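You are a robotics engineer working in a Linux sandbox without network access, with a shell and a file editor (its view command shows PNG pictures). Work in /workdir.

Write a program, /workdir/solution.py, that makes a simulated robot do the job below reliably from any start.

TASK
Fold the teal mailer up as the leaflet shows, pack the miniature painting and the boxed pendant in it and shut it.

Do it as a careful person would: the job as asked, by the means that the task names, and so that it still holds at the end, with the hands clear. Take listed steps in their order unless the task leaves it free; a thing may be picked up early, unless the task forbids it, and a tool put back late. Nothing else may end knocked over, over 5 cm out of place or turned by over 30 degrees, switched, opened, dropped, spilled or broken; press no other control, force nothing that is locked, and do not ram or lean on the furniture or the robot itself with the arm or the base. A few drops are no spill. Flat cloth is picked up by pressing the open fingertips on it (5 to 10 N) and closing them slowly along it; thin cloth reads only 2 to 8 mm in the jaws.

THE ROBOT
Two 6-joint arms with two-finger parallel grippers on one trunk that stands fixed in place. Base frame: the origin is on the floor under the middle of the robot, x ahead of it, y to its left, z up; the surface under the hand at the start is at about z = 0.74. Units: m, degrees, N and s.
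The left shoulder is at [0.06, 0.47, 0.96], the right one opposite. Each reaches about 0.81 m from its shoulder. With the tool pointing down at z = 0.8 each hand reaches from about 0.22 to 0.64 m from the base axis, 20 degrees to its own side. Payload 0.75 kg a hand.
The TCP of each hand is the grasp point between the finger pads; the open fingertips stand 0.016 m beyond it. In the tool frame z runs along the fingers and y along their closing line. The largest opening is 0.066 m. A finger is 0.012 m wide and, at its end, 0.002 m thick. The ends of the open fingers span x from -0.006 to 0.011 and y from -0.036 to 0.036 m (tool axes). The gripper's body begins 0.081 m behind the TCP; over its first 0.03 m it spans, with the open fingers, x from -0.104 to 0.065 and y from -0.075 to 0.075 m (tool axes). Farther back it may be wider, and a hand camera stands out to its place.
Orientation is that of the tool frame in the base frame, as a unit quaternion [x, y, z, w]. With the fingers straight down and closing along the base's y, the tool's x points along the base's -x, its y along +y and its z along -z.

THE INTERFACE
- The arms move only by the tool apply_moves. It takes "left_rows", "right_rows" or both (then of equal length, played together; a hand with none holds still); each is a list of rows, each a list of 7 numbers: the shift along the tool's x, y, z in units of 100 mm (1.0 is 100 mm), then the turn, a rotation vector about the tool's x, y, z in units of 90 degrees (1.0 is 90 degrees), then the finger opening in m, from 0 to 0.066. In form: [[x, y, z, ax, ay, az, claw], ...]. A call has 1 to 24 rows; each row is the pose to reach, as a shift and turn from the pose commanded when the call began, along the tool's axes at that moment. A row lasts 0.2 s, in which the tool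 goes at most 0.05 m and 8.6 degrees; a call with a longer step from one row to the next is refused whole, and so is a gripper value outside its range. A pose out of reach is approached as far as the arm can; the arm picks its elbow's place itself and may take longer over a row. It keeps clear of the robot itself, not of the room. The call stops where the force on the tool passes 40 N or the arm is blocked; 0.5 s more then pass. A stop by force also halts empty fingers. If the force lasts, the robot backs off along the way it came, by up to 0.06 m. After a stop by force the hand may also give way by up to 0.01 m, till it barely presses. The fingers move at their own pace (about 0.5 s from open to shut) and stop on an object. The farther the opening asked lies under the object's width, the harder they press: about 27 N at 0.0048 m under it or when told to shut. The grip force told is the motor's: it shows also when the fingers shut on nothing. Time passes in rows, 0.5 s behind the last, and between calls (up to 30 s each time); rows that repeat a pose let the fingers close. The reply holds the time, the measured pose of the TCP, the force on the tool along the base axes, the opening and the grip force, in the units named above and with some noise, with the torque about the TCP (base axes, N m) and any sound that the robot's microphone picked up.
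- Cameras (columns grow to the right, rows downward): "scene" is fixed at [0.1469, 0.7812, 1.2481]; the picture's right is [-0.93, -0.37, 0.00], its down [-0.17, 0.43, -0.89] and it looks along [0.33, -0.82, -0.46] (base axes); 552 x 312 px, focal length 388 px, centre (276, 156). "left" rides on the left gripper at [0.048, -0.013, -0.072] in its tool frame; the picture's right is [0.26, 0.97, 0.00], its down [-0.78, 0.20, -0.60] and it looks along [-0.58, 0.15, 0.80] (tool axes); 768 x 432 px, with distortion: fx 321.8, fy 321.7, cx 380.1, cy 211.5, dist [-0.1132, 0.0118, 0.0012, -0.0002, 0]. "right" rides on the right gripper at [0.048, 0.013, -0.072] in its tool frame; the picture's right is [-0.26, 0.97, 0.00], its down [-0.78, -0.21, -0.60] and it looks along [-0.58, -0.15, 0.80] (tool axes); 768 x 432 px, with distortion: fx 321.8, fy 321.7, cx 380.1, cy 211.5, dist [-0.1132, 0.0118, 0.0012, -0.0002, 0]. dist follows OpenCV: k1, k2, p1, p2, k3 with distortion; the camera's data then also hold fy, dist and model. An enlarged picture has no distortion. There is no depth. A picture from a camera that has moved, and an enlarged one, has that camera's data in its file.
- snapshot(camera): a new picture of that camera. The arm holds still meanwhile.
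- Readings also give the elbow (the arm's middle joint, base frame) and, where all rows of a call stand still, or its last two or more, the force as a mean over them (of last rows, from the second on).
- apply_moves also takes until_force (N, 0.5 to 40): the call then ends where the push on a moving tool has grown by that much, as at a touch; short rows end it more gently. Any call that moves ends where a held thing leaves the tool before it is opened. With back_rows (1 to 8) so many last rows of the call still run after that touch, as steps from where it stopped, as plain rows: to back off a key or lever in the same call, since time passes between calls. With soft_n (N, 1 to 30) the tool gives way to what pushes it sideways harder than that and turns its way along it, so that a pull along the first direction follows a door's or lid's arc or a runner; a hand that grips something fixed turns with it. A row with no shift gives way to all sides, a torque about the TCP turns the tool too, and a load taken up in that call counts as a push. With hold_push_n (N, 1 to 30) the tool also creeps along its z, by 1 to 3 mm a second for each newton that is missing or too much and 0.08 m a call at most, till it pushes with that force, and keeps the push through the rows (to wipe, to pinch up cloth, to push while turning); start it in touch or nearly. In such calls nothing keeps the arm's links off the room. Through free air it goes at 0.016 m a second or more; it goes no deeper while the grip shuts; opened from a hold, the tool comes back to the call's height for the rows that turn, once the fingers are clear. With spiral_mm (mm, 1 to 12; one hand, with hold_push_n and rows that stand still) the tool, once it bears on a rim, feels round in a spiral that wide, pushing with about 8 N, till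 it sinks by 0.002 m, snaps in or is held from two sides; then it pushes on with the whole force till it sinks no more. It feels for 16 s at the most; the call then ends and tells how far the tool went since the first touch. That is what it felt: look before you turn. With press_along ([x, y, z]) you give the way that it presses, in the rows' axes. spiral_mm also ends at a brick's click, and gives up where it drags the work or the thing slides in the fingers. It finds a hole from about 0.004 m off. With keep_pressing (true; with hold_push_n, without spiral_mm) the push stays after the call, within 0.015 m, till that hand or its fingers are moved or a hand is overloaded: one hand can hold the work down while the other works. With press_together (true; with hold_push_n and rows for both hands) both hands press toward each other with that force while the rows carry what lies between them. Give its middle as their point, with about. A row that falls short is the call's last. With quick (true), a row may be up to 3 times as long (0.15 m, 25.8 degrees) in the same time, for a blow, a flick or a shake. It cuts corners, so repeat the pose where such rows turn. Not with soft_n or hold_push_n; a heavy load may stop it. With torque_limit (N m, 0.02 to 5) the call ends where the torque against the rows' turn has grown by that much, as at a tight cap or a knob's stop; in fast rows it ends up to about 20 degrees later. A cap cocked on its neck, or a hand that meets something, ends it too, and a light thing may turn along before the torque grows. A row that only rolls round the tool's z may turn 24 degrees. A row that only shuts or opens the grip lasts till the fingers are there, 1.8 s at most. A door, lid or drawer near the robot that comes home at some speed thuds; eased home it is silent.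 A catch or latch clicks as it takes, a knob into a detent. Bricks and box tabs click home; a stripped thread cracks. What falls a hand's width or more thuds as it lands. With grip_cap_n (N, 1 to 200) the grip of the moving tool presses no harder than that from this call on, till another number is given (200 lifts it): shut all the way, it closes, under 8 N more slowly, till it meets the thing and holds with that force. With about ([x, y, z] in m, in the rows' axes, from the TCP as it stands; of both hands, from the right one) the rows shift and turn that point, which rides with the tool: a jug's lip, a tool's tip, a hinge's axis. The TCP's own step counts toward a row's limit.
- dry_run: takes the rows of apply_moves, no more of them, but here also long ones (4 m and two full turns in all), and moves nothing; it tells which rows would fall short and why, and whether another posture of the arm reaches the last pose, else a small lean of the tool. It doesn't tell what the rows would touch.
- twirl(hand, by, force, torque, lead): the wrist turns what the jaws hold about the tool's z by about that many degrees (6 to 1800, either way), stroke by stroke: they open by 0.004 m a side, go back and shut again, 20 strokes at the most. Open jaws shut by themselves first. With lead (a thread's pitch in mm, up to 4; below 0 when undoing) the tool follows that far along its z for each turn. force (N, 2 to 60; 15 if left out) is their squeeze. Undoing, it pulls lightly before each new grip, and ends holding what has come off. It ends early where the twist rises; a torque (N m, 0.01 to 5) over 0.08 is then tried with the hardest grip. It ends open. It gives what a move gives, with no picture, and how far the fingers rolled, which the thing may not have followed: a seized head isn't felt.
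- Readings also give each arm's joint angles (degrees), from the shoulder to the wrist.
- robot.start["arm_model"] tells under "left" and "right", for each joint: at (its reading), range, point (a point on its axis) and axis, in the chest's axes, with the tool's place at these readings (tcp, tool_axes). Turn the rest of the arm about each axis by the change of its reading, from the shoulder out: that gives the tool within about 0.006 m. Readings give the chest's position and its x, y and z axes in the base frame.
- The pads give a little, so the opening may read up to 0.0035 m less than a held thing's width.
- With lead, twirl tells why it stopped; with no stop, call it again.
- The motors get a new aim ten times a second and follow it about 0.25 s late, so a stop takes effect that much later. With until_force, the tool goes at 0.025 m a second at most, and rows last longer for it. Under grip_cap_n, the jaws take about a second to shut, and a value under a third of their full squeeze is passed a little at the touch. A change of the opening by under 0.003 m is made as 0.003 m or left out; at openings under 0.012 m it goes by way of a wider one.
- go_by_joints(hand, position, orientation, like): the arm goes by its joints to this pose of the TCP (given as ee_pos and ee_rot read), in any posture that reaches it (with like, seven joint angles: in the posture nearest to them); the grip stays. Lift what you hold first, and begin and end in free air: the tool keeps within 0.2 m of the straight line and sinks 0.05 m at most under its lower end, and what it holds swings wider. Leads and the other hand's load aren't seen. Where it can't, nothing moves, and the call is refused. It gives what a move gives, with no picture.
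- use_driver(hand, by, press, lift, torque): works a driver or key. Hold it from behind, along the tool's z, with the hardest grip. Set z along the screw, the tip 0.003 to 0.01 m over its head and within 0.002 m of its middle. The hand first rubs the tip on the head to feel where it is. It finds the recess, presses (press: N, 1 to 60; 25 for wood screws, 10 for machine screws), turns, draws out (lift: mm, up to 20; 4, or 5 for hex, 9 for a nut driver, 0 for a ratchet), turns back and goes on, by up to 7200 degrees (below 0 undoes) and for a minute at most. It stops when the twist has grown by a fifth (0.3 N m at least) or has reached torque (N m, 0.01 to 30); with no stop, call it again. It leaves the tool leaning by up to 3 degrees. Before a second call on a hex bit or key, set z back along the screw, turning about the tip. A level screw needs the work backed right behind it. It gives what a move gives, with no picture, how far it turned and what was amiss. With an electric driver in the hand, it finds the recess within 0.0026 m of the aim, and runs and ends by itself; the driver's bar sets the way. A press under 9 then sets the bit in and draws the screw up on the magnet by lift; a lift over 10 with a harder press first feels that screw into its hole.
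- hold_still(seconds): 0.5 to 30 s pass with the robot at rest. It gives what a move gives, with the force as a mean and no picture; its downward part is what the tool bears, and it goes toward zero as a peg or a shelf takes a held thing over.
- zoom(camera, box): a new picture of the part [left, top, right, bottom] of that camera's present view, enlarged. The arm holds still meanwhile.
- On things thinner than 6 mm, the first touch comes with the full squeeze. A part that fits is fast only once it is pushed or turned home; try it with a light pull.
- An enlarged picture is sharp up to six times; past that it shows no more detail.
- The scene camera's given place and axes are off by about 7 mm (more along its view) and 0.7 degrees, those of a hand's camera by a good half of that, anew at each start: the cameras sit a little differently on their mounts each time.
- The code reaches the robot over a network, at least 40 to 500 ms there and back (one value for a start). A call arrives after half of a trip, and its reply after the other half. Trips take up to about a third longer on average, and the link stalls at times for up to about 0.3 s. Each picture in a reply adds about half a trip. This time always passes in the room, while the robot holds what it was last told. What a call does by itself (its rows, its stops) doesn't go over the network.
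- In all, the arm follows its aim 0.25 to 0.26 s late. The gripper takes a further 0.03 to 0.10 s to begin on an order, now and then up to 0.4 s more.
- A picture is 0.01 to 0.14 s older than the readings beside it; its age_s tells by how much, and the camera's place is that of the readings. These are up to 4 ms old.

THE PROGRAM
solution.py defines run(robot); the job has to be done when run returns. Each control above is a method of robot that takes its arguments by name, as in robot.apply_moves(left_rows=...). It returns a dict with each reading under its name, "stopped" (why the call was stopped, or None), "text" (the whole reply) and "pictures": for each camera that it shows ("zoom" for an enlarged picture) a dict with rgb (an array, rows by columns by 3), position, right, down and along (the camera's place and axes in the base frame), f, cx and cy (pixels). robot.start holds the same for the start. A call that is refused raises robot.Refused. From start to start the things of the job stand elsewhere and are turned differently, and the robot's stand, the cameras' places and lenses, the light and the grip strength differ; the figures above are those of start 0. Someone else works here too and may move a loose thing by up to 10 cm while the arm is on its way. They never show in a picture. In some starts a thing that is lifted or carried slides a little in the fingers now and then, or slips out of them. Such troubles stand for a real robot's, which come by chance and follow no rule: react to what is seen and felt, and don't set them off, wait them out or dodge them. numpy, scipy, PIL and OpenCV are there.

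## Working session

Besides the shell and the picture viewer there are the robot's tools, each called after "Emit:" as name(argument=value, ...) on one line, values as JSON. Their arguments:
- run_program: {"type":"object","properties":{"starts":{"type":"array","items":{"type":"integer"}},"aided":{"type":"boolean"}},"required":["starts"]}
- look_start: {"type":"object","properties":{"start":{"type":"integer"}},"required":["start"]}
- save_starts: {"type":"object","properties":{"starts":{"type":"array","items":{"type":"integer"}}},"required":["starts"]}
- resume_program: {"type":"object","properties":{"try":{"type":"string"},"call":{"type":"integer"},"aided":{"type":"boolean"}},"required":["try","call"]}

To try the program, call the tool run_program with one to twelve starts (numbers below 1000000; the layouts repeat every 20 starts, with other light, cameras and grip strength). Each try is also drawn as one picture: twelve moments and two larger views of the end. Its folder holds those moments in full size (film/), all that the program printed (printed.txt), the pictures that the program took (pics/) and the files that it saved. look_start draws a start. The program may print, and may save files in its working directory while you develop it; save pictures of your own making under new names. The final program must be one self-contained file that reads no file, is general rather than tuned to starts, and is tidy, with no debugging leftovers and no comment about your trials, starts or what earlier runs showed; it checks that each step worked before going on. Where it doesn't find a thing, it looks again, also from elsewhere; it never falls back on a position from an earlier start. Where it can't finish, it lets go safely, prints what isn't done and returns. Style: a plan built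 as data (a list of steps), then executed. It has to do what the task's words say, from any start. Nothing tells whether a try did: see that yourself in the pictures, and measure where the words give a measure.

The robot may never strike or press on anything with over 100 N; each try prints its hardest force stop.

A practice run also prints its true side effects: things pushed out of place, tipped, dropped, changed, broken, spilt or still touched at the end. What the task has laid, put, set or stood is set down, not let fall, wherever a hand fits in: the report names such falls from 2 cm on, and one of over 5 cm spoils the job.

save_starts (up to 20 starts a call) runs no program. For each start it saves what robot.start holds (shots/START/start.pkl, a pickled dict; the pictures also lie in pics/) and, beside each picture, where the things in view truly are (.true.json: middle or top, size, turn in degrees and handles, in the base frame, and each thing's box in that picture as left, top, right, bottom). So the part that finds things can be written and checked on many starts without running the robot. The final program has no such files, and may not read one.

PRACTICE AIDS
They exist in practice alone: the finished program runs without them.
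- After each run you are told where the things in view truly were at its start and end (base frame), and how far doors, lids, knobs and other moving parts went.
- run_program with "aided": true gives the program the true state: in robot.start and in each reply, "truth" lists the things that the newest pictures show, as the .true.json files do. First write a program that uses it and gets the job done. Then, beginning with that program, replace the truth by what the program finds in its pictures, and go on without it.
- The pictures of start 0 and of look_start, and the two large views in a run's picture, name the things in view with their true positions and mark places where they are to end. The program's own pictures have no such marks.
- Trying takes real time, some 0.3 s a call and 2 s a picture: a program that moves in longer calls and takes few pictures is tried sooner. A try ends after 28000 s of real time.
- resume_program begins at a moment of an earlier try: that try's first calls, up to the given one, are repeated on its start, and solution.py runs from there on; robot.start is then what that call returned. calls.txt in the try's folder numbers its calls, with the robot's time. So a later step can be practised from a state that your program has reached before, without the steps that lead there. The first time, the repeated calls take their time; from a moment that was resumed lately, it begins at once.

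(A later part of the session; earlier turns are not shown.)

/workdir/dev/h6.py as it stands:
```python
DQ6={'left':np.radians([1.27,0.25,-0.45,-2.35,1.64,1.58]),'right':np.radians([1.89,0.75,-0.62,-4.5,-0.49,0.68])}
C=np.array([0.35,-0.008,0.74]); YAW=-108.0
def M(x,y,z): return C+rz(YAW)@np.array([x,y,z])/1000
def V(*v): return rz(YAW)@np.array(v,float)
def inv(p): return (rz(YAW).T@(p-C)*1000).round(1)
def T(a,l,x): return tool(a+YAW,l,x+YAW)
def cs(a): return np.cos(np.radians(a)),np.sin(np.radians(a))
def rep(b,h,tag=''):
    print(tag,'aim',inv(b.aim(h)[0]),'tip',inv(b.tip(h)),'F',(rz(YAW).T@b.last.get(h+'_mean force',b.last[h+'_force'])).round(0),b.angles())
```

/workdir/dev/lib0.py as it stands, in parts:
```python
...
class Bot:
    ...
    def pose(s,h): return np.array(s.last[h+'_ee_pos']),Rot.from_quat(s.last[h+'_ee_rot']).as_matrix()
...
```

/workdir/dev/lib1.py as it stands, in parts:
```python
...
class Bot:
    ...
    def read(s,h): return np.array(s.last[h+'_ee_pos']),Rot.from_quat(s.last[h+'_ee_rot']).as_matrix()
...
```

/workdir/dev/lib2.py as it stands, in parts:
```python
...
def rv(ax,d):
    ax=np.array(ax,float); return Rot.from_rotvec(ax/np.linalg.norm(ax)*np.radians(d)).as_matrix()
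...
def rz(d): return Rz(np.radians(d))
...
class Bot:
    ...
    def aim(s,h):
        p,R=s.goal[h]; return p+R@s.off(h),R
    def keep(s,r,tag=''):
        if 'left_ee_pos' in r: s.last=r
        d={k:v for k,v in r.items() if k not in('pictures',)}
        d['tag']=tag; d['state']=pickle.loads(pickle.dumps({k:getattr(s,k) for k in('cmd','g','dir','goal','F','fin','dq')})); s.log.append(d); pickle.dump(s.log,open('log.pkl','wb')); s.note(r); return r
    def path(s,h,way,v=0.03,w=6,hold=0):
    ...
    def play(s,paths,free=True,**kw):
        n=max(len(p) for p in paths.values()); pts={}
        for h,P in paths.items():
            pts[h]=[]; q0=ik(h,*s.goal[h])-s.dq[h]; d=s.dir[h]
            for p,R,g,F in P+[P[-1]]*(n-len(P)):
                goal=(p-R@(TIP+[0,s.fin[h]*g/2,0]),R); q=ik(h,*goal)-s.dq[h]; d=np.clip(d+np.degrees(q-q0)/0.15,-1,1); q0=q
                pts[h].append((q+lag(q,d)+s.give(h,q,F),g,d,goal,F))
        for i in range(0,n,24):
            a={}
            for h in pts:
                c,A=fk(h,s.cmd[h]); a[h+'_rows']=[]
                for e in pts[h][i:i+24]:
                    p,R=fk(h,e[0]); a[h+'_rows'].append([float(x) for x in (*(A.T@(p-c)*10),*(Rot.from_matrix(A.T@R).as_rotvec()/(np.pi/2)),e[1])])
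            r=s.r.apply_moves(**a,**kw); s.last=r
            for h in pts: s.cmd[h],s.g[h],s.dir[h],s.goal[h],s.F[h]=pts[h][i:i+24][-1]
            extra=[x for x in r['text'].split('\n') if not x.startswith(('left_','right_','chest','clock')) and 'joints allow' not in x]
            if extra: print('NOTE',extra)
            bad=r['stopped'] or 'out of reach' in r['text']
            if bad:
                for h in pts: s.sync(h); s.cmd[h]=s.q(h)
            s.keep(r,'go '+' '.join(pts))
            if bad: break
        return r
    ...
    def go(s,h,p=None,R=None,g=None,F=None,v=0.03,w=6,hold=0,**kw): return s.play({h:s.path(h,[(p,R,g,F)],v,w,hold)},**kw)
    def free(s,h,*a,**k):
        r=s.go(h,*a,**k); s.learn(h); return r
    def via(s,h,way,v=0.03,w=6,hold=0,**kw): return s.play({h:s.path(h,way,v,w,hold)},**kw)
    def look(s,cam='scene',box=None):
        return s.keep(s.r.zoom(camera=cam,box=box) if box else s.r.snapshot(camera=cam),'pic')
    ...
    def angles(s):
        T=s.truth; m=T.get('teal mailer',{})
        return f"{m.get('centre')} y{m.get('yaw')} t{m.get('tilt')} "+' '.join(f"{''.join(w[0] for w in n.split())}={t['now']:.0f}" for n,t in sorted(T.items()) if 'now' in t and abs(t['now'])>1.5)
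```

View /workdir/tmp/a.png

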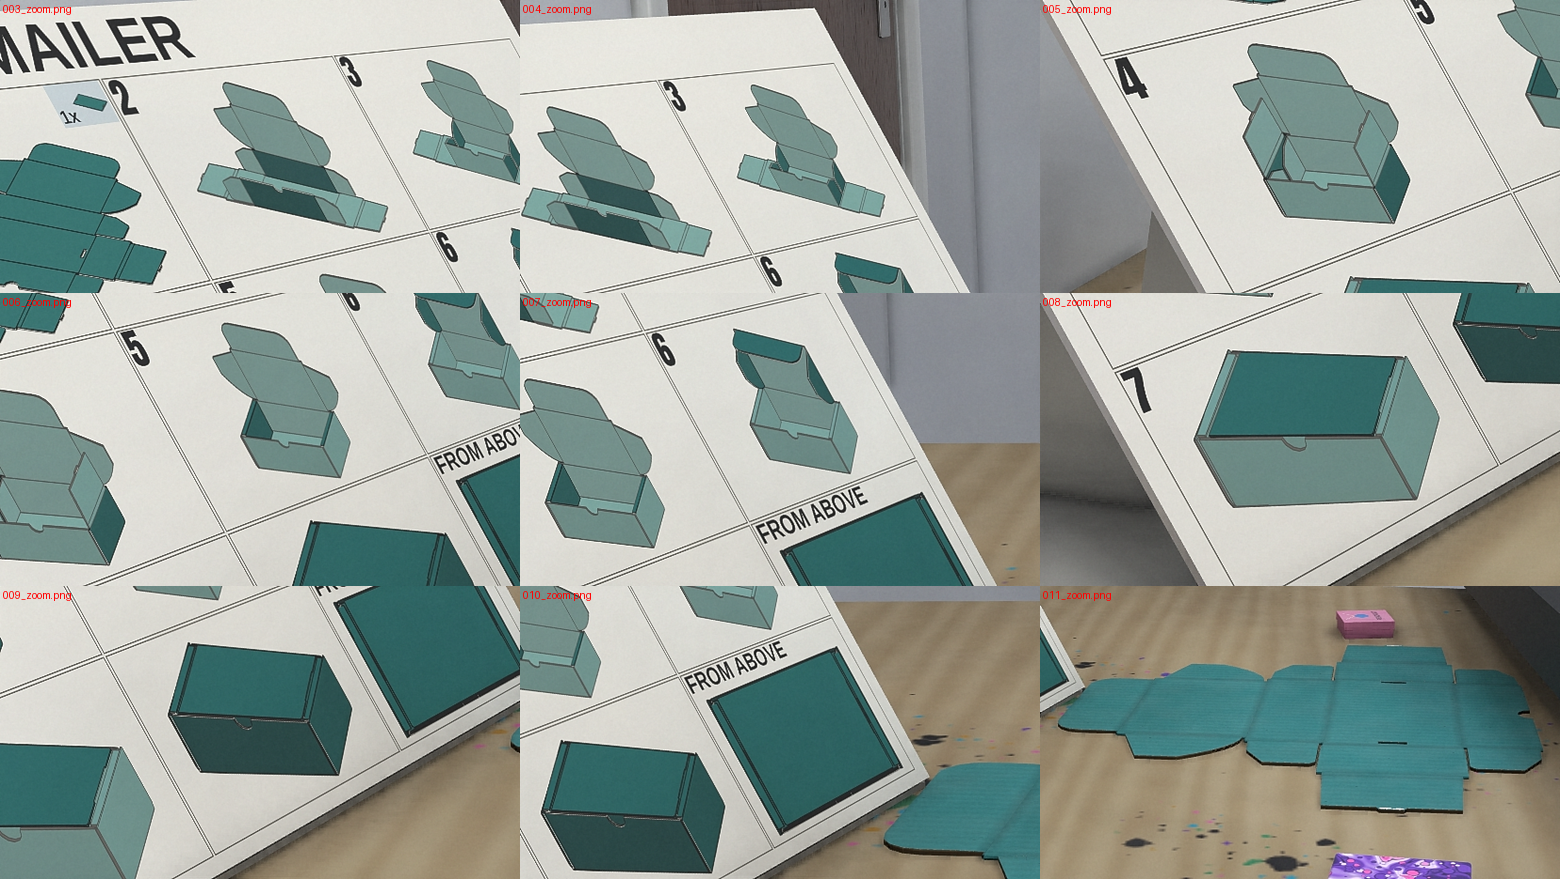

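View /workdir/tmp/b.png

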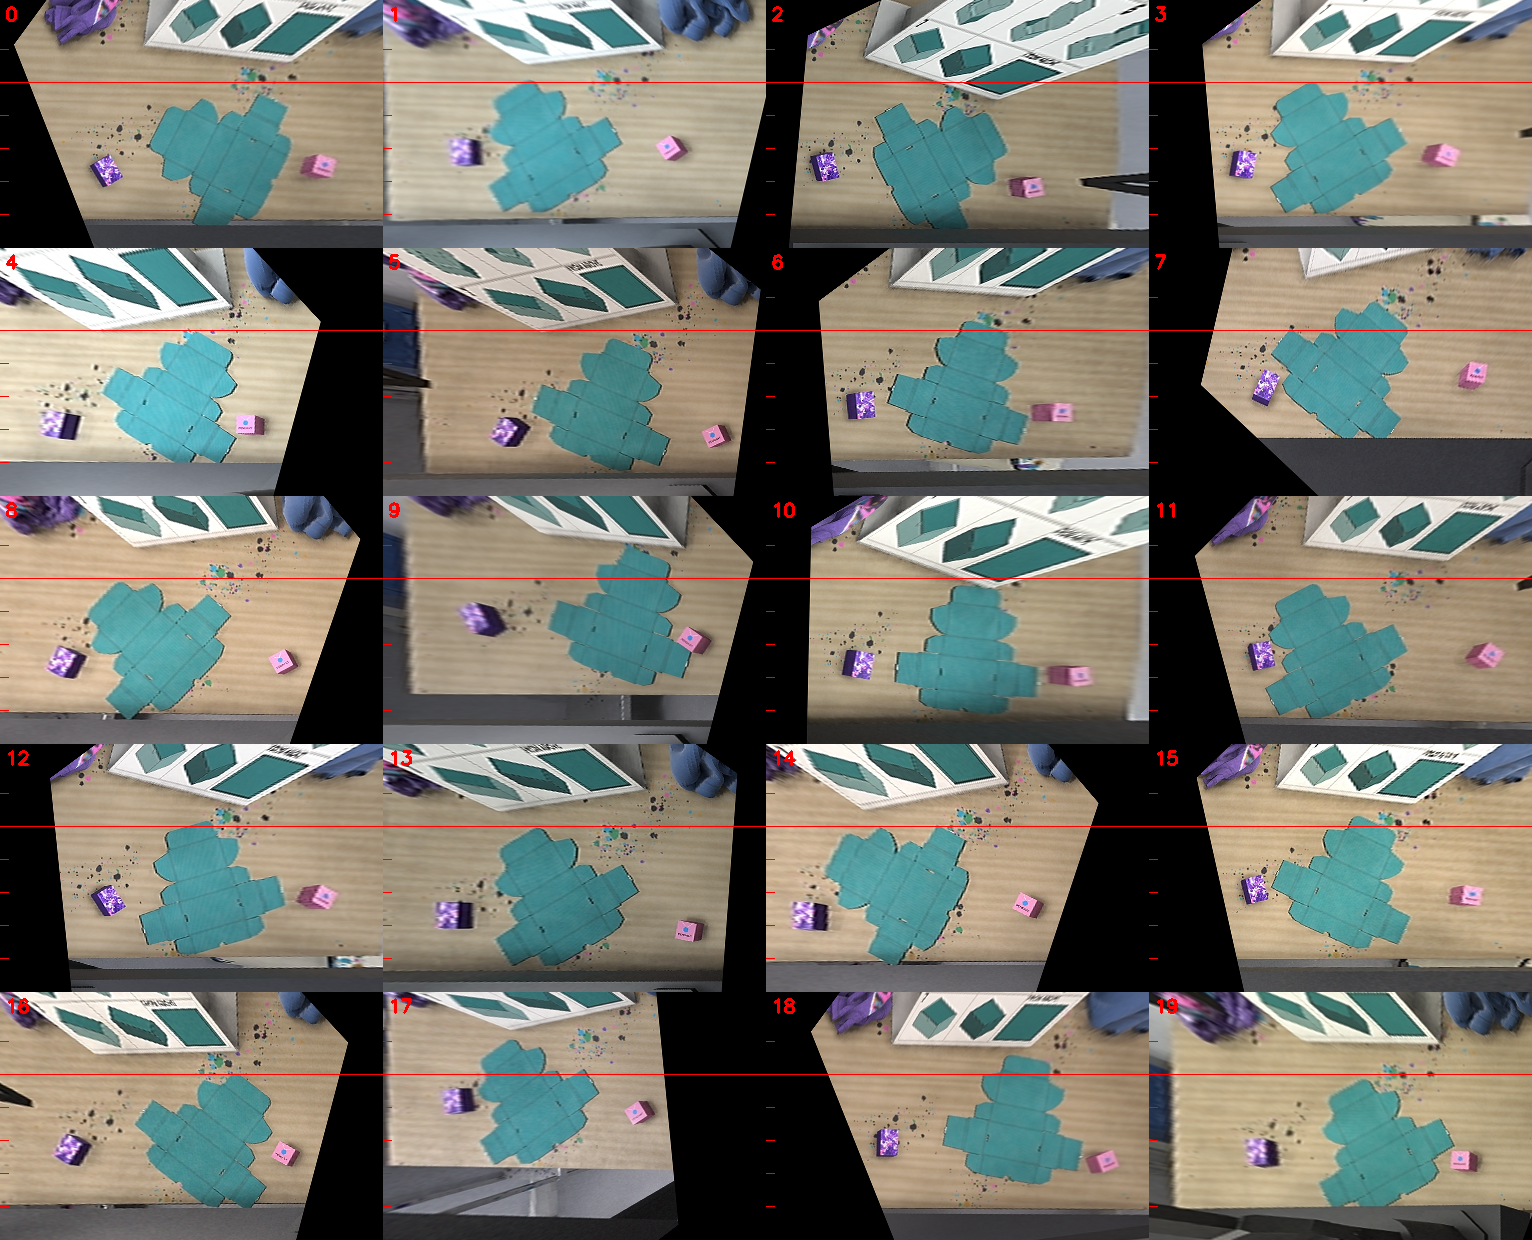

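```bash
cd /workdir
cat > dev/sim.py <<'E'
"""Own rough MuJoCo model of the robot and mailer, for clearance and reach checks."""
import numpy as np, mujoco, cv2, sys, os
from scipy.spatial.transform import Rotation as Rot
UP,FORE,HAND,KINK=0.30585,0.3,0.19973,np.radians(11.226)
SG={'left':-1,'right':1}
def Rz(a): c,s=np.cos(a),np.sin(a); return np.array([[c,-s,0],[s,c,0],[0,0,1.]])
def Ry(a): c,s=np.cos(a),np.sin(a); return np.array([[c,0,s],[0,1.,0],[-s,0,c]])
def shoulder(h): return np.array([0.06,-0.47*SG[h],0.96])
def fk(h,q):
    A=Rz(q[0]); e=shoulder(h)+A@Ry(q[1]+KINK)[:,2]*UP; B=A@Ry(q[1]+q[2]); R=B@Rz(q[3])@Ry(q[4])@Rz(q[5]); return e+B[:,2]*FORE+R[:,2]*HAND,R
def ik(h,p,R):
    w=p-R[:,2]*HAND-shoulder(h); d=np.linalg.norm(w); c=min((d*d-UP**2-FORE**2)/(2*UP*FORE),.999)
    e=np.arccos(c); q0=np.arctan2(w[1],w[0]); q1=np.arctan2(np.hypot(w[0],w[1]),w[2])-np.arctan2(FORE*np.sin(e),UP+FORE*c)-KINK; q2=e+KINK
    M=(Rz(q0)@Ry(q1+q2)).T@R
    return np.array([q0,q1,q2,np.arctan2(M[1,2],M[0,2]),np.arccos(np.clip(M[2,2],-1,1)),np.arctan2(M[2,1],-M[2,0])])
KP=np.array([70,280,350,50,100,20.])
def lagmid(q):
    g=np.sin(q[1]+KINK)*0.7+np.sin(q[1]+q[2])*0.3
    hi=np.array([.2,np.interp(g,[.4,.65,.8,.9],[.45,.3,.12,-.25]),np.interp(g,[.4,.65,.85],[.4,.5,1.]),.25,.25,.3])
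    lo=np.array([-.2,np.interp(g,[.37,.62,.71,.85],[-.52,-1.05,-1.4,-2.]),np.interp(g,[.4,.65,.8,.9],[-.5,-.35,-.15,.15]),-.25,-.3,-.3])
    return np.radians((hi+lo)/2)
FRIC=np.radians([.2,.68,.43,.25,.27,.3])*KP
def f(v): return ' '.join(f'{x:.6g}' for x in np.ravel(v))
def mir(P,s): return [(s*x,y) for x,y in P]
def sym(P): return P+mir(P,-1)
# name: parent, pivot(x,y), axis, polygon, crease length
PAN={'front wall':('base',(0,-51.4),(-1,0,0),sym([(84,-52.4),(84,-110.5)]),170),'back wall':('base',(0,51.6),(1,0,0),sym([(84,52.6),(84,109.4)]),170),
     'lid':('back wall',(0,110.4),(1,0,0),sym([(76.2,111.4),(76.2,209)]),154),'tuck flap':('lid',(0,209.9),(1,0,0),sym([(72.4,211),(72.4,238),(70,251),(63,259),(52,263)]),145)}
for n,s in(('right',1),('left',-1)):
    ear=[(86,54),(86,108.3),(106.5,107),(132.4,93),(132.4,58)]
    PAN[n+' front ear']=('front wall',(85*s,0),(0,-s,0),[(s*x,-y) for x,y in ear],54)
    PAN[n+' back ear']=('back wall',(85*s,0),(0,-s,0),mir(ear,s),54)
    PAN[n+' outer wall']=('base',(88.3*s,0),(0,-s,0),mir([(89.3,-53),(89.3,53),(146.5,53),(146.5,-53)],s),103)
    PAN[n+' wall top']=(n+' outer wall',(147.2*s,0),(0,-s,0),mir([(147.9,-49),(147.9,49),(153.5,49),(153.5,-49)],s),100)
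    PAN[n+' inner wall']=(n+' wall top',(154.2*s,0),(0,-s,0),mir([(155,-48.5),(155,48.5),(211,46),(211,-46)],s),97)
    PAN[n+' lid wing']=('lid',(77.2*s,0),(0,-s,0),mir([(78,112),(90,115),(100,121.6),(110,131.5),(120,144.5),(126.9,155),(126.9,185.5),(80,203),(78,203)],s),91)
YIELD=np.radians(19); MY=1.15e-3
RANGE={}
def build(pose,items,edge):
    meshes=[]
    def panel(n,origin):
        out=''
        for k,(par,piv,ax,poly,L) in PAN.items():
            if par!=n: continue
            o=np.array([*piv,0])/1000; V=[np.array([x,y,z])/1000-o for x,y in poly for z in(-1.5,1.5)]
            meshes.append(f'<mesh name="{k}" vertex="{f(V)}"/>')
            out+=f'<body name="{k}" pos="{f(o-origin)}"><joint name="{k}" axis="{f(ax)}" range="{f(RANGE.get(k.split(" ",1)[-1] if k.startswith(("left","right")) else k,(-90,170)))}" stiffness="{MY*L/YIELD}" damping="0.01" armature="2e-5" frictionloss="0.004"/><geom name="{k}" type="mesh" mesh="{k}" class="card"/>{panel(k,o)}</body>'
        return out
    mail=f'<body name="base" pos="{pose[0]} {pose[1]} 0.7415" euler="0 0 {pose[2]}"><freejoint name="base"/><geom name="base" type="box" size=".0875 .0505 .0015" class="card"/>{panel("base",np.zeros(3))}</body>'
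    its=''.join(f'<body name="{n}" pos="{p[0]} {p[1]} {0.74+s[2]/2}" euler="0 0 {p[2]}"><freejoint name="{n}"/><geom name="{n}" type="box" size="{f(np.array(s)/2)}" mass="0.04" friction=".5" rgba=".8 .3 .7 1"/></body>' for n,s,p in zip(('miniature painting','boxed pendant'),((.051,.076,.017),(.052,.052,.018)),items))
    arms='';act='';eq=''
    for s in(1,-1): meshes.append(f'<mesh name="fin{s}" vertex="{f([(x,s*y,z) for x0,x1,t,z in((-.0035,.0085,.002,.016),(-.03,.03,.02,-.06),(-.03,.03,.02,-.08)) for x in(x0,x1) for y in(0,t)])}"/>')
    for h in SG:
        J=lambda i,ax,r:f'<joint name="{h}{i}" axis="{ax}" range="{-r} {r}" armature="{[.1,.4,.3,.05,.05,.02][i]}" damping="{KP[i]*0.08}" frictionloss="{FRIC[i]}"/>'
        I='<inertial pos="0 0 0" mass="0.3" diaginertia=".001 .001 .001"/>'; B='gravcomp="1"'
        def box(n,x,y,z): return f'<geom name="{h} {n}" type="box" class="hand" pos="{f([np.mean(x),np.mean(y),np.mean(z)])}" size="{f([np.ptp(x)/2,np.ptp(y)/2,np.ptp(z)/2])}" contype="{2 if h=="left" else 4}" conaffinity="{5 if h=="left" else 3}"/>'
        ct=f'contype="{2 if h=="left" else 4}" conaffinity="{5 if h=="left" else 3}"'
        fin=''.join(f'<body name="{h}f{s}" {B}><inertial pos="0 0 0" mass="0.05" diaginertia="1e-5 1e-5 1e-5"/><joint name="{h}f{s}" type="slide" axis="0 {s} 0" range="0 0.034" damping="150" armature="1"/><geom name="{h} finger{s}" type="mesh" mesh="fin{s}" class="hand" friction="1" {ct}/></body>' for s in(1,-1))
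        cy=.013*SG[h]
        e=Ry(KINK)[:,2]*UP
        arms+=f'''<body pos="{f(shoulder(h))}" {B}>{I}{J(0,"0 0 1",180)}<body {B}>{I}{J(1,"0 1 0",180)}<body pos="{f(e)}" {B}>{I}{J(2,"0 1 0",180)}<geom name="{h} forearm" type="capsule" fromto="0 0 0 0 0 .3" size=".035" class="hand" {ct}/>
        <body pos="0 0 {FORE}" {B}>{I}{J(3,"0 0 1",180)}<body {B}>{I}{J(4,"0 1 0",130)}<body name="{h}" pos="0 0 {HAND}" {B}><inertial pos="0 0 -.1" mass="0.5" diaginertia=".001 .001 .001"/>{J(5,"0 0 1",180)}
        {box("rail",(-.03,.025),(-.075,.075),(-.111,-.081))}{box("motor",(-.035,.035),(-.035,.035),(-.2,-.11))}{box("d405",(-.104,-.03),(-.022,.022),(-.14,-.088))}{box("cam",(.03,.065),(cy-.018,cy+.018),(-.1,-.062))}{fin}</body></body></body></body></body></body>'''
        act+=''.join(f'<position name="{h}{i}" joint="{h}{i}" kp="{KP[i]}"/>' for i in range(6))+f'<position name="{h}g" joint="{h}f1" kp="22000" forcerange="-54 54"/>'
        eq+=f'<joint joint1="{h}f1" joint2="{h}f-1" solref="0.004 1" solimp=".99 .999 .001"/>'
    return f'''<mujoco><option timestep="0.002" integrator="implicitfast" cone="elliptic" impratio="10" noslip_iterations="3"><flag multiccd="enable"/></option>
    <default><geom solref="0.005 1" solimp=".97 .995 .001"/><default class="card"><geom density="170" friction=".5" rgba=".2 .6 .6 1"/></default><default class="hand"><geom mass="0" friction=".5" rgba=".25 .25 .25 1"/></default></default>
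    <asset>{''.join(meshes)}</asset><worldbody><geom name="table" type="box" pos="{edge+.4} 0 .72" size=".4 .8 .02" friction=".5" rgba=".8 .7 .5 1"/><geom name="stand" type="box" pos="0.04 0 .63" size=".12 .6 .2" rgba=".5 .5 .5 1"/>{mail}{its}{arms}</worldbody><actuator>{act}</actuator><equality>{eq}</equality></mujoco>'''
class Refused(Exception): pass
class Robot:
    Refused=Refused
    def __init__(s,pose=(.37,0,-90),items=((.37,.33,-90),(.37,-.33,-90)),edge=.2,angles={},dq=None):
        s.m=m=mujoco.MjModel.from_xml_string(build(pose,items,edge)); s.d=d=mujoco.MjData(m); s.cmd={}; s.g={}; s.dq=dq or {h:np.zeros(6) for h in SG}
        s.qa=np.array([m.joint(k).qposadr[0] for k in PAN]); s.near={}; s.frames=[]; s.latched=set(); s.lim={}
        for k,a in angles.items():
            for n in PAN:
                if n.endswith(k): i=m.joint(n).qposadr[0]; d.qpos[i]=m.qpos_spring[i]=np.radians(a)
        s.ai={h:[m.actuator(f'{h}{i}').id for i in range(6)] for h in SG}; s.ji={h:[m.joint(f'{h}{i}').qposadr[0] for i in range(6)] for h in SG}
        for h in SG:
            q=ik(h,np.array([.33,-.25*SG[h],1.02]),np.diag([-1.,1,-1])); s.cmd[h]=q; d.qpos[s.ji[h]]=d.ctrl[s.ai[h]]=q+s.dq[h]; s.g[h]=.066
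            for k in(1,-1): d.joint(f'{h}f{k}').qpos=.033
            d.actuator(h+'g').ctrl=.033
        names=[m.geom(i).name for i in range(m.ngeom)]
        hand=[i for i,n in enumerate(names) if n.split()[-1] in('rail','motor','d405','cam','forearm','finger1','finger-1')]
        s.pairs=[(i,j) for i in hand for j in range(m.ngeom) if (j not in hand and 'finger' not in names[i]) or (j in hand and j>i and names[i].split()[0]!=names[j].split()[0])]
        s.names=names; s.step(50); s.start=s.reply()
    def step(s,n):
        for _ in range(n//5):
            mujoco.mj_step(s.m,s.d,5); q=s.d.qpos[s.qa]; s.m.qpos_spring[s.qa]=np.clip(s.m.qpos_spring[s.qa],q-YIELD,q+YIELD)
            for n_ in('left','right'):
                if n_ not in s.latched:
                    ids=[s.m.joint(f'{n_} {k}') for k in('outer wall','wall top','inner wall')]; a=np.degrees([s.d.qpos[j.qposadr[0]] for j in ids])
                    if abs(a[0]-90)<8 and a[1]+a[2]>174:
                        s.latched.add(n_)
                        for j in ids: j.range[:]=np.radians([89,91])
    def watch(s):
        X=s.d.geom_xpos; rb=s.m.geom_rbound
        for i,j in s.pairs:
            if np.linalg.norm(X[i]-X[j])<rb[i]+rb[j]+.02:
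                x=mujoco.mj_geomDistance(s.m,s.d,i,j,.02,None)
                if x<.0199: k=s.names[i]+'|'+s.names[j]; s.near[k]=min(s.near.get(k,1),x)
        for c in s.d.contact:
            a,b=s.names[c.geom1],s.names[c.geom2]
            if 'finger' in b: a,b=b,a
            if 'finger' in a and 'finger' not in b: s.near['~'+a.split()[0][0]+':'+b]=0
    def report(s,tag=''):
        n=sorted((v,k) for k,v in s.near.items() if k[0]!='~')
        print('   ',tag,'touch',[k[1:] for k in s.near if k[0]=='~'],'near',[f'{k} {v*1000:.0f}' for v,k in n[:5]],{k:round(v,2) for k,v in s.lim.items()} or ''); s.near={}; s.lim={}
    def reply(s):
        d=s.d; r={'clock':d.time,'stopped':None,'text':'','pictures':{}}
        for h in SG:
            p,R=fk(h,d.qpos[s.ji[h]]-s.dq[h]); r[h+'_ee_pos']=p; r[h+'_ee_rot']=Rot.from_matrix(R).as_quat(); r[h+'_finger_gap']=2*d.joint(h+'f1').qpos[0]
            F=np.zeros(3); w=np.zeros(6)
            for i,c in enumerate(d.contact):
                for sg,g in((-1,c.geom1),(1,c.geom2)):
                    if s.names[g].startswith(h) and s.m.geom_contype[g]>1: mujoco.mj_contactForce(s.m,d,i,w); F+=sg*c.frame.reshape(3,3).T@w[:3]
            r[h+'_force']=F; r[h+'_grasp_force']=max(0,-d.actuator(h+'g').force[0]/2)
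        T=[]
        for n,k in(('teal mailer','base'),('miniature painting',)*2,('boxed pendant',)*2):
            R=d.body(k).xmat.reshape(3,3); T.append(dict(name=n,centre=d.body(k).xpos.round(4).tolist(),yaw=round(np.degrees(np.arctan2(R[1,0],R[0,0])),1),tilt=round(np.degrees(np.arccos(min(1,R[2,2]))))))
        r['truth']=T+[dict(name='teal mailer '+k,now=round(np.degrees(d.qpos[i]),1)) for k,i in zip(PAN,s.qa)]
        return r
    def apply_moves(s,left_rows=None,right_rows=None,**kw):
        rows={h:r for h,r in(('left',left_rows),('right',right_rows)) if r}; base={h:fk(h,s.cmd[h]) for h in rows}
        for k in range(len(next(iter(rows.values())))):
            to={}
            for h in rows:
                w=np.array(rows[h][k]); p,R=base[h]; q=ik(h,p+R@w[:3]/10,R@Rot.from_rotvec(w[3:6]*np.pi/2).as_matrix()); to[h]=q; s.g[h]=w[6]
                p0,R0=fk(h,s.cmd[h]); p1,R1=fk(h,q)
                if np.linalg.norm(p1-p0)>.0501 or np.degrees(Rot.from_matrix(R0.T@R1).magnitude())>8.61: raise Refused('step too long')
                if not 0<=w[6]<=.066: raise Refused('gap')
                wd=np.linalg.norm(p1-R1[:,2]*HAND-shoulder(h)); D=np.degrees(q)
                for n,v,bad in(('reach',wd,wd>.59),('q5',abs(D[5]),abs(D[5])>168),('q3',abs(D[3]),abs(D[3])>168),('-q4',-D[4],D[4]<17),('q4',D[4],D[4]>120),('q2',D[2],D[2]>175)):
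                    if bad: s.lim[h[0]+' '+n]=max(s.lim.get(h[0]+' '+n,-999),float(v))
            for t in range(1,11):
                for h in rows:
                    q=s.cmd[h]+(to[h]-s.cmd[h])*t/10; s.d.ctrl[s.ai[h]]=q+s.dq[h]-lagmid(q); s.d.actuator(h+'g').ctrl=s.g[h]/2-(.001 if s.g[h]==0 else 0)
                s.step(10)
            s.cmd.update(to); s.watch()
        s.step(200); s.watch(); return s.reply()
    def hold_still(s,seconds): s.step(int(seconds*500)); return s.reply()
    def snapshot(s,camera): return s.reply()
    def zoom(s,camera,box): return s.reply()
    def draw(s,tag=''):
        from scipy.spatial import ConvexHull
        m,d=s.m,s.d; c=d.body('base').xpos+[0,0,.08]; A=d.body('base').xmat.reshape(3,3); out=[]
        for az,el in((-90,12),(0,8),(-60,50)):
            az,el=np.radians([az,el]); v=A@[np.cos(az)*np.cos(el),np.sin(az)*np.cos(el),np.sin(el)]; r=np.cross([0,0,1],v); r/=np.linalg.norm(r); u=np.cross(v,r)
            W,H=380,250; im=np.full((H,W,3),235,np.uint8); Z=np.full((H,W),-9.); yy,xx=np.mgrid[:H,:W]
            for g in range(m.ngeom):
                if s.names[g] in('table','stand') or 'forearm' in s.names[g]: continue
                V=m.mesh_vert[m.mesh_vertadr[m.geom_dataid[g]]:][:m.mesh_vertnum[m.geom_dataid[g]]] if m.geom_type[g]==7 else np.array([[a,b,e] for a in(-1,1) for b in(-1,1) for e in(-1,1)])*m.geom_size[g]
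                V=V@d.geom_xmat[g].reshape(3,3).T+d.geom_xpos[g]-c; P=np.c_[W/2+V@r*800,H*.62-V@u*800,V@v]; hull=ConvexHull(V)
                for t,e in zip(hull.simplices,hull.equations):
                    if e[:3]@v<=1e-3: continue
                    M=np.zeros((H,W),np.uint8); cv2.fillConvexPoly(M,(P[t,:2]*8).round().astype(np.int32),1,shift=3); k=M>0
                    co=np.linalg.lstsq(np.c_[P[t,:2],np.ones(3)],P[t,2],rcond=None)[0]; z=np.clip(co[0]*xx[k]+co[1]*yy[k]+co[2],P[t,2].min(),P[t,2].max()); w=z>Z[k]
                    col=m.geom_rgba[g,:3]*(np.array([1.8,1,1]) if s.names[g].startswith('left') and m.geom_contype[g]>1 else 1)
                    Z[yy[k][w],xx[k][w]]=z[w]; im[yy[k][w],xx[k][w]]=np.clip(col*255*(0.9+0.55*e[:3]@(v*.4+u*.7+r*.5)),0,255)
            out.append(im)
        im=np.hstack(out); cv2.putText(im,tag,(4,14),0,.5,(200,0,0),1); s.frames.append(im)
    def save(s,fn='/workdir/tmp/s.png'):
        if s.frames: cv2.imwrite(fn,np.vstack(s.frames)[...,::-1])
E
cat > dev/e13.py <<'E'
def run(robot):
    b=Bot(robot,DQ6); loc=hasattr(robot,'report')
    def chk(t,d=0):
        if loc: robot.report(t)
        if loc and d: robot.draw(t)
    b.free('right',M(110,200,150),T(0,0,-21+180))
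    b.free('left',M(5,-15,100),T(262,40,172),g=0.0); chk('to')
    b.free('left',M(5,-15,15))
    b.go('left',M(5,-15,3),v=0.005)
    b.go('left',F=[0,0,-18],hold=2); rep(b,'left'); chk('hold')
    n=np.array([.349,.937,0]); E=np.array([90,199.3,0])
    R=T(69.6,2,159.6); b.fin['right']=int(np.sign(R[:,1]@V(*n)))
    b.free('right',M(*(E+7*n+[0,0,30])),R)
    b.free('right',M(*(E+7*n+[0,0,6]))); rep(b,'right')
    b.go('right',M(*(E+6*n)),F=[0,0,-4])
    b.go('right',M(*E),F=V(*(-4*n))+[0,0,-3],v=0.003)
    b.go('right',M(*E),F=V(*(-9*n))); rep(b,'right'); chk('edge',1)
    def P(a):
        A=rv([1,0,0],a); return M(*(A@(E-[0,51.6,0])+[0,51.6,0])),None,None,V(*(A@(-9*n)))
    for a in range(10,121,10):
        b.via('right',[P(a-5),P(a)],v=0.007); rep(b,'right',a); chk(a,a in(60,120))
        if b.truth['back wall']['now']<a-35: break
    b.look('right'); b.look()
    b.go('right',b.aim('right')[0]+V(0,.02,0.04),v=.01); rep(b,'right')
    b.look('right'); b.keep(robot.hold_still(seconds=3)); rep(b,'right')
E
cat > dev/loc.py <<'E'
import sys,os,time; sys.path.insert(0,'/workdir/dev'); import sim, numpy as np
os.makedirs('/workdir/tmp/loc',exist_ok=True); os.chdir('/workdir/tmp/loc')
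G={'__name__':'sol'}; exec(open('/workdir/solution.py').read(),G)
kw=eval(f'dict({sys.argv[1]})') if len(sys.argv)>1 else dict(pose=(.35,-.008,-108))
r=sim.Robot(dq=G.get('DQ6'),**kw); t=time.time()
try: G['run'](r)
finally: r.save(); print('sim',round(r.d.time),'real',round(time.time()-t))
E
cat dev/lib2.py dev/h6.py dev/e13.py > solution.py; python3 dev/loc.py
```

```text
NOTE ['']
NOTE ['']
    to touch [] near [] 
NOTE ['']
NOTE ['']
NOTE ['']
 aim [  5. -15.   3.] tip [  5.6 -15.1   3.8] F [-2. -2. 20.] [0.3502, -0.0083, 0.7415] y-108.0 t0 
    hold touch ['l:base'] near [] 
NOTE ['']
NOTE ['']
 aim [ 92.4 205.9   6. ] tip [ 91.8 205.    6. ] F [0. 0. 0.] [0.3502, -0.0083, 0.7415] y-108.0 t0 
NOTE ['']
NOTE ['']
NOTE ['']
 aim [ 90.  199.3   0. ] tip [ 89.5 199.2   3. ] F [ 4.  8. -0.] [0.3504, -0.0081, 0.7415] y-107.8 t0 
    edge touch ['l:base', 'r:lid', 'r:table', 'r:right lid wing'] near [] 
NOTE ['']
10 aim [ 90.  197.1  25.6] tip [ 89.2 196.5  29.2] F [3. 8. 1.] [0.3505, -0.0081, 0.7415] y-107.7 t0 bw=6 l=8
    10 touch ['l:base', 'r:right lid wing'] near [] 
NOTE ['']
20 aim [ 90.  190.4  50.5] tip [ 89.2 188.8  53.3] F [3. 7. 2.] [0.3505, -0.0081, 0.7415] y-107.7 t0 bw=12 l=15 rlw=3
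    20 touch ['l:base', 'r:right lid wing'] near [] 
NOTE ['']
30 aim [ 90.  179.5  73.8] tip [ 89.3 174.9  75.1] F [4. 5. 2.] [0.3505, -0.0081, 0.7414] y-107.7 t0 bw=14 l=28 rlw=4
    30 touch ['l:base', 'r:right lid wing'] near [] 
NOTE ['']
40 aim [ 90.  164.7  94.9] tip [ 89.2 156.   92.9] F [4. 3. 1.] [0.3505, -0.008, 0.7414] y-107.7 t0 bw=16 l=42 rlw=4
    40 touch ['l:base', 'r:right lid wing'] near [] 
NOTE ['']
50 aim [ 90.  146.5 113.1] tip [ 89.1 136.7 109.4] F [4. 2. 0.] [0.3505, -0.008, 0.7415] y-107.6 t0 bw=25 l=45 rlw=4
    50 touch ['l:base', 'r:right lid wing'] near ['right cam|tuck flap 16'] {'r q5': 169.43}
NOTE ['']
60 aim [ 90.  125.5 127.9] tip [ 88.9 116.4 123.6] F [3. 2. 0.] [0.3505, -0.008, 0.7415] y-107.6 t0 bw=36 l=43 rlw=4
    60 touch ['l:base', 'r:right lid wing'] near ['right cam|tuck flap 0'] {'r q5': 171.5}
sim 24 real 3Traceback (most recent call last):
  File "/workdir/dev/loc.py", line 6, in <module>
    try: G['run'](r)
         ~~~~~~~~^^^
  File "<string>", line 134, in run
  File "<string>", line 118, in chk
  File "/workdir/dev/sim.py", line 161, in draw
    im=np.hstack(out); cv2.putText(im,tag,(4,14),0,.5,(200,0,0),1); s.frames.append(im)
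                       ~~~~~~~~~~~^^^^^^^^^^^^^^^^^^^^^^^^^^^^^^^^
cv2.error: OpenCV(4.12.0) :-1: error: (-5:Bad argument) in function 'putText'
> Overload resolution failed:
>  - Can't convert object to 'str' for 'text'
>  - Can't convert object to 'str' for 'text'
```

```bash
cd /workdir; sed -i "s/if not x.startswith(('left_'/if x and not x.startswith(('left_'/" dev/lib2.py; sed -i 's/cv2.putText(im,tag,/cv2.putText(im,str(tag),/' dev/sim.py
cat >> dev/h6.py <<'E'
def chk(b,t,d=0):
    if hasattr(b.r,'report'):
        b.r.report(t)
        if d: b.r.draw(t)
X=[1,0,0]; Y=[0,1,0]; Z=[0,0,1]
def about(p,o,ax,a): return rv(ax,a)@(np.array(p,float)-o)+o
E
cat > dev/e14.py <<'E'
def run(robot):
    b=Bot(robot,DQ6); H=np.array([0,51.6,1.5])
    b.free('right',M(130,110,150),T(0,0,180),g=0.03)
    b.free('left',M(20,5,100),T(200,35,110),g=0.0); chk(b,'to')
    b.free('left',M(20,5,15))
    b.go('left',M(20,5,3),v=0.005)
    b.go('left',F=[0,0,-18],hold=2); rep(b,'left'); chk(b,'hold')
    n=np.array([0,1,0.]); E=np.array([101,107.8,0])
    R=T(90,1,180); b.fin['right']=int(np.sign(R[:,1]@V(*n)))
    b.free('right',M(*(E+3.5*n+[0,0,30])),R)
    b.free('right',M(*(E+3.5*n+[0,0,6]))); rep(b,'right'); b.look('right')
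    b.go('right',M(*(E+3.5*n)),F=[0,0,-4]); rep(b,'right')
    b.go('right',M(*E),F=V(*(-4*n))+[0,0,-3],v=0.003)
    b.go('right',M(*E),F=V(*(-12*n))); rep(b,'right'); chk(b,'edge',1)
    def P(a,f=12): return M(*about(E,H,X,a)),T(270,max(a-30,-1),180),None,V(*(rv(X,a)@(-f*n)))
    for a in range(10,81,10):
        b.via('right',[P(a-5),P(a)],v=0.004); rep(b,'right',a); chk(b,a,a in(40,80))
    b.look('right'); b.look()
    b.go('right',M(*about(E+4*n,H,X,80)),v=.01,hold=1); rep(b,'right')
    b.go('right',b.aim('right')[0]+V(0,-.03,0.03),v=.01); rep(b,'right'); chk(b,'off',1)
    b.look('right'); b.keep(robot.hold_still(seconds=3)); rep(b,'right')
E
cat dev/lib2.py dev/h6.py dev/e14.py > solution.py; python3 dev/loc.py
```

```text
    to touch [] near [] 
 aim [20.  5.  3.] tip [20.5  5.7  3.7] F [-2. -2. 19.] [0.35, -0.0082, 0.7415] y-108.0 t0 
    hold touch ['l:base'] near [] 
 aim [101.  111.3   6. ] tip [100.3 110.9   5.8] F [0. 0. 0.] [0.35, -0.0082, 0.7415] y-108.0 t0 
 aim [101.  111.3   0. ] tip [100.7 110.7   2. ] F [ 3. -1. 19.] [0.3501, -0.008, 0.7415] y-108.0 t0 
 aim [101.  107.8   0. ] tip [100.9 106.7   2.4] F [ 1. 11.  2.] [0.3499, -0.0077, 0.7415] y-108.1 t0 
    edge touch ['l:base', 'r:right back ear'] near [] 
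10 aim [101.  107.2   9.8] tip [102.6 104.2  10.4] F [ 1. 11. -0.] [0.3491, -0.0082, 0.7414] y-108.7 t0 bw=8 rbe=4
    10 touch ['l:base', 'r:right back ear'] near [] 
20 aim [101.  104.9  19.3] tip [103.5 101.7  18.1] F [ 0. 10. -0.] [0.3489, -0.0086, 0.7414] y-109.1 t0 bw=15 rbe=7
    20 touch ['l:base', 'r:right back ear'] near [] 
30 aim [101.  101.   28.3] tip [104.5  98.2  25.6] F [ 0. 10.  0.] [0.3487, -0.009, 0.7414] y-109.5 t0 bw=23 rbe=9
    30 touch ['l:base', 'r:right back ear'] near [] 
40 aim [101.   95.6  36.5] tip [104.9  93.5  33.1] F [-0.  9.  2.] [0.3485, -0.0093, 0.7414] y-109.6 t0 bw=32 rbe=9
    40 touch ['l:base', 'r:right back ear'] near [] 
50 aim [101.   88.9  43.6] tip [105.3  88.1  39.6] F [-0.  8.  2.] [0.3484, -0.0096, 0.7414] y-109.7 t0 bw=41 rbe=9
    50 touch ['l:base', 'r:right back ear'] near [] {'r q5': 179.43}
60 aim [101.   81.   49.4] tip [101.   60.4  39. ] F [0. 0. 0.] [0.3439, -0.0104, 0.7414] y-109.8 t0 bw=20
    60 touch ['l:base'] near ['left rail|right cam 3', 'left rail|right d405 10'] {'r q5': 175.94}
70 aim [101.   72.2  53.8] tip [104.2  57.2  40.5] F [0. 0. 0.] [0.344, -0.0105, 0.7414] y-109.8 t0 bw=20
    70 touch ['l:base'] near ['left rail|right cam 3'] 
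80 aim [101.   62.8  56.6] tip [106.7  54.   42.9] F [0. 0. 0.] [0.344, -0.0106, 0.7414] y-109.8 t0 bw=20
    80 touch ['l:base'] near ['left rail|right cam 0'] 
 aim [101.   63.5  60.5] tip [103.1  62.   61.8] F [0. 0. 0.] [0.344, -0.0106, 0.7414] y-109.8 t0 bw=20
 aim [101.   33.5  90.5] tip [101.5  33.6  93. ] F [0. 0. 0.] [0.344, -0.0106, 0.7414] y-109.8 t0 bw=20
    off touch ['l:base'] near ['left rail|right cam 0'] 
 aim [101.   33.5  90.5] tip [101.5  33.6  93. ] F [0. 0. 0.] [0.344, -0.0106, 0.7414] y-109.8 t0 bw=20
sim 33 real 5
```

View /workdir/tmp/s.png

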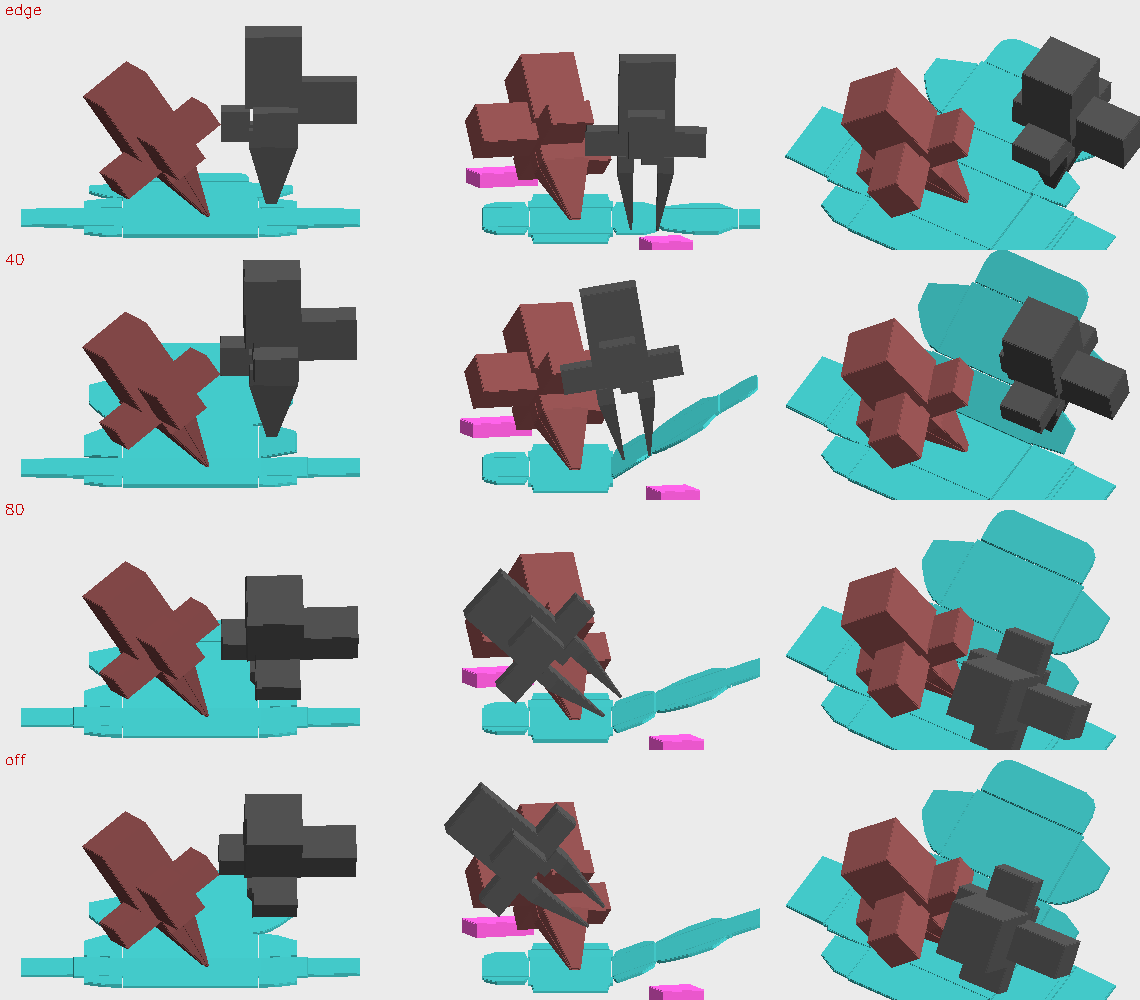

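```bash
cd /workdir; cat >> dev/h6.py <<'E'
def frame(z,y):
    """tool with fingers along z and closing line along y (mailer axes)"""
    z=np.array(z,float); z/=np.linalg.norm(z); y=np.array(y,float); y-=z*(y@z); y/=np.linalg.norm(y)
    return rz(YAW)@np.c_[np.cross(y,z),y,z]
def ang(b,n): return b.truth[n]['now']
E
cat > dev/e14.py <<'E'
def run(robot):
    b=Bot(robot,DQ6); H=np.array([0,51.6,1.5])
    b.free('right',M(130,110,150),T(0,0,0))
    b.free('left',M(20,-20,100),T(225,35,315),g=0.0); chk(b,'to')
    b.free('left',M(20,-20,15))
    b.go('left',M(20,-20,3),v=0.005)
    b.go('left',F=[0,0,-18],hold=2); rep(b,'left'); chk(b,'hold')
    n=np.array([0,1,0.]); E=np.array([101,107.8,0])
    R=T(90,4.5,0); b.fin['right']=int(np.sign(R[:,1]@V(*n)))
    b.free('right',M(*(E+3.5*n+[0,0,30])),R)
    b.free('right',M(*(E+3.5*n+[0,0,6]))); rep(b,'right'); b.look('right')
    b.go('right',M(*(E+3.5*n)),F=[0,0,-4]); rep(b,'right')
    b.go('right',M(*E),F=V(*(-4*n))+[0,0,-3],v=0.003)
    b.go('right',M(*E),F=V(*(-12*n))); rep(b,'right'); chk(b,'edge',1)
    def P(a,f=12): return M(*about(E,H,X,a)),T(270,max(a*0.3-4.5,-4.5),0),None,V(*(rv(X,a)@(-f*n)))
    for a in range(10,61,10):
        b.via('right',[P(a-5),P(a)],v=0.004); rep(b,'right',a); chk(b,a,a in(60,))
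    b.look('right'); b.look()
    b.go('right',M(*about(E+4*n,H,X,60)),v=.01,hold=1); rep(b,'right')
    b.go('right',b.aim('right')[0]+V(.02,-.01,0.06),v=.01); rep(b,'right'); chk(b,'off',1)
    b.look('right'); b.look(); b.keep(robot.hold_still(seconds=3)); rep(b,'right')
E
cat dev/lib2.py dev/h6.py dev/e14.py > solution.py; python3 dev/loc.py | cut -c1-170
```

```text
    to touch [] near [] {'l -q4': -16.29}
 aim [ 20. -20.   3.] tip [ 21.8 -20.5   3.7] F [-2. -2. 19.] [0.3501, -0.0081, 0.7415] y-108.0 t0 
    hold touch ['l:base'] near [] {'l -q4': -3.39}
 aim [101.  111.3   6. ] tip [100.8 110.6   5.4] F [0. 0. 0.] [0.3501, -0.0081, 0.7415] y-108.0 t0 
 aim [101.  111.3   0. ] tip [101.8 110.2   0.2] F [ 4. -2. 17.] [0.3501, -0.0081, 0.7415] y-108.0 t0 
 aim [101.  107.8   0. ] tip [102.2 106.6   0.2] F [ 2. 11. -0.] [0.3499, -0.0083, 0.7415] y-108.1 t0 
    edge touch ['l:base', 'r:table', 'r:right back ear'] near [] 
10 aim [101.  107.2   9.8] tip [103.5 105.2  10. ] F [ 1. 11. -0.] [0.3495, -0.0089, 0.7415] y-108.5 t0 bw=9 rbe=6
    10 touch ['l:base', 'r:right back ear'] near [] 
20 aim [101.  104.9  19.3] tip [104.3 103.   17.8] F [ 1. 10. -0.] [0.3494, -0.0092, 0.7415] y-108.7 t0 bw=16 rbe=10
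    20 touch ['l:base', 'r:right back ear'] near [] 
30 aim [101.  101.   28.3] tip [105.   99.6  25.8] F [ 1. 10.  1.] [0.3492, -0.0097, 0.7415] y-108.8 t0 bw=25 rbe=11
    30 touch ['l:base', 'r:right back ear'] near [] 
40 aim [101.   95.6  36.5] tip [105.5  94.9  33.4] F [0. 9. 2.] [0.349, -0.01, 0.7414] y-108.9 t0 bw=34 rbe=12
    40 touch ['l:base', 'r:right back ear'] near [] 
50 aim [101.   88.9  43.6] tip [105.8  89.2  40.1] F [0. 8. 3.] [0.3488, -0.0103, 0.7414] y-109.0 t0 bw=43 rbe=12
    50 touch ['l:base', 'r:right back ear'] near ['left rail|right d405 13'] 
60 aim [101.   81.   49.4] tip [106.1  82.8  45.6] F [-0.  7.  3.] [0.3487, -0.0105, 0.7414] y-109.1 t0 bw=51 rbe=13
    60 touch ['l:base', 'r:right back ear'] near ['left rail|right d405 4'] 
 aim [101.   83.   52.9] tip [101.5  82.9  55.5] F [0. 0. 0.] [0.3487, -0.0105, 0.7414] y-109.1 t0 bw=31
 aim [121.   73.  112.9] tip [121.1  73.8 115.4] F [0. 0. 0.] [0.3487, -0.0105, 0.7414] y-109.1 t0 bw=30
    off touch ['l:base'] near ['left rail|right d405 3'] 
 aim [121.   73.  112.9] tip [121.2  73.8 115.4] F [0. 0. 0.] [0.3487, -0.0106, 0.7415] y-109.1 t0 bw=30
sim 25 real 3
```

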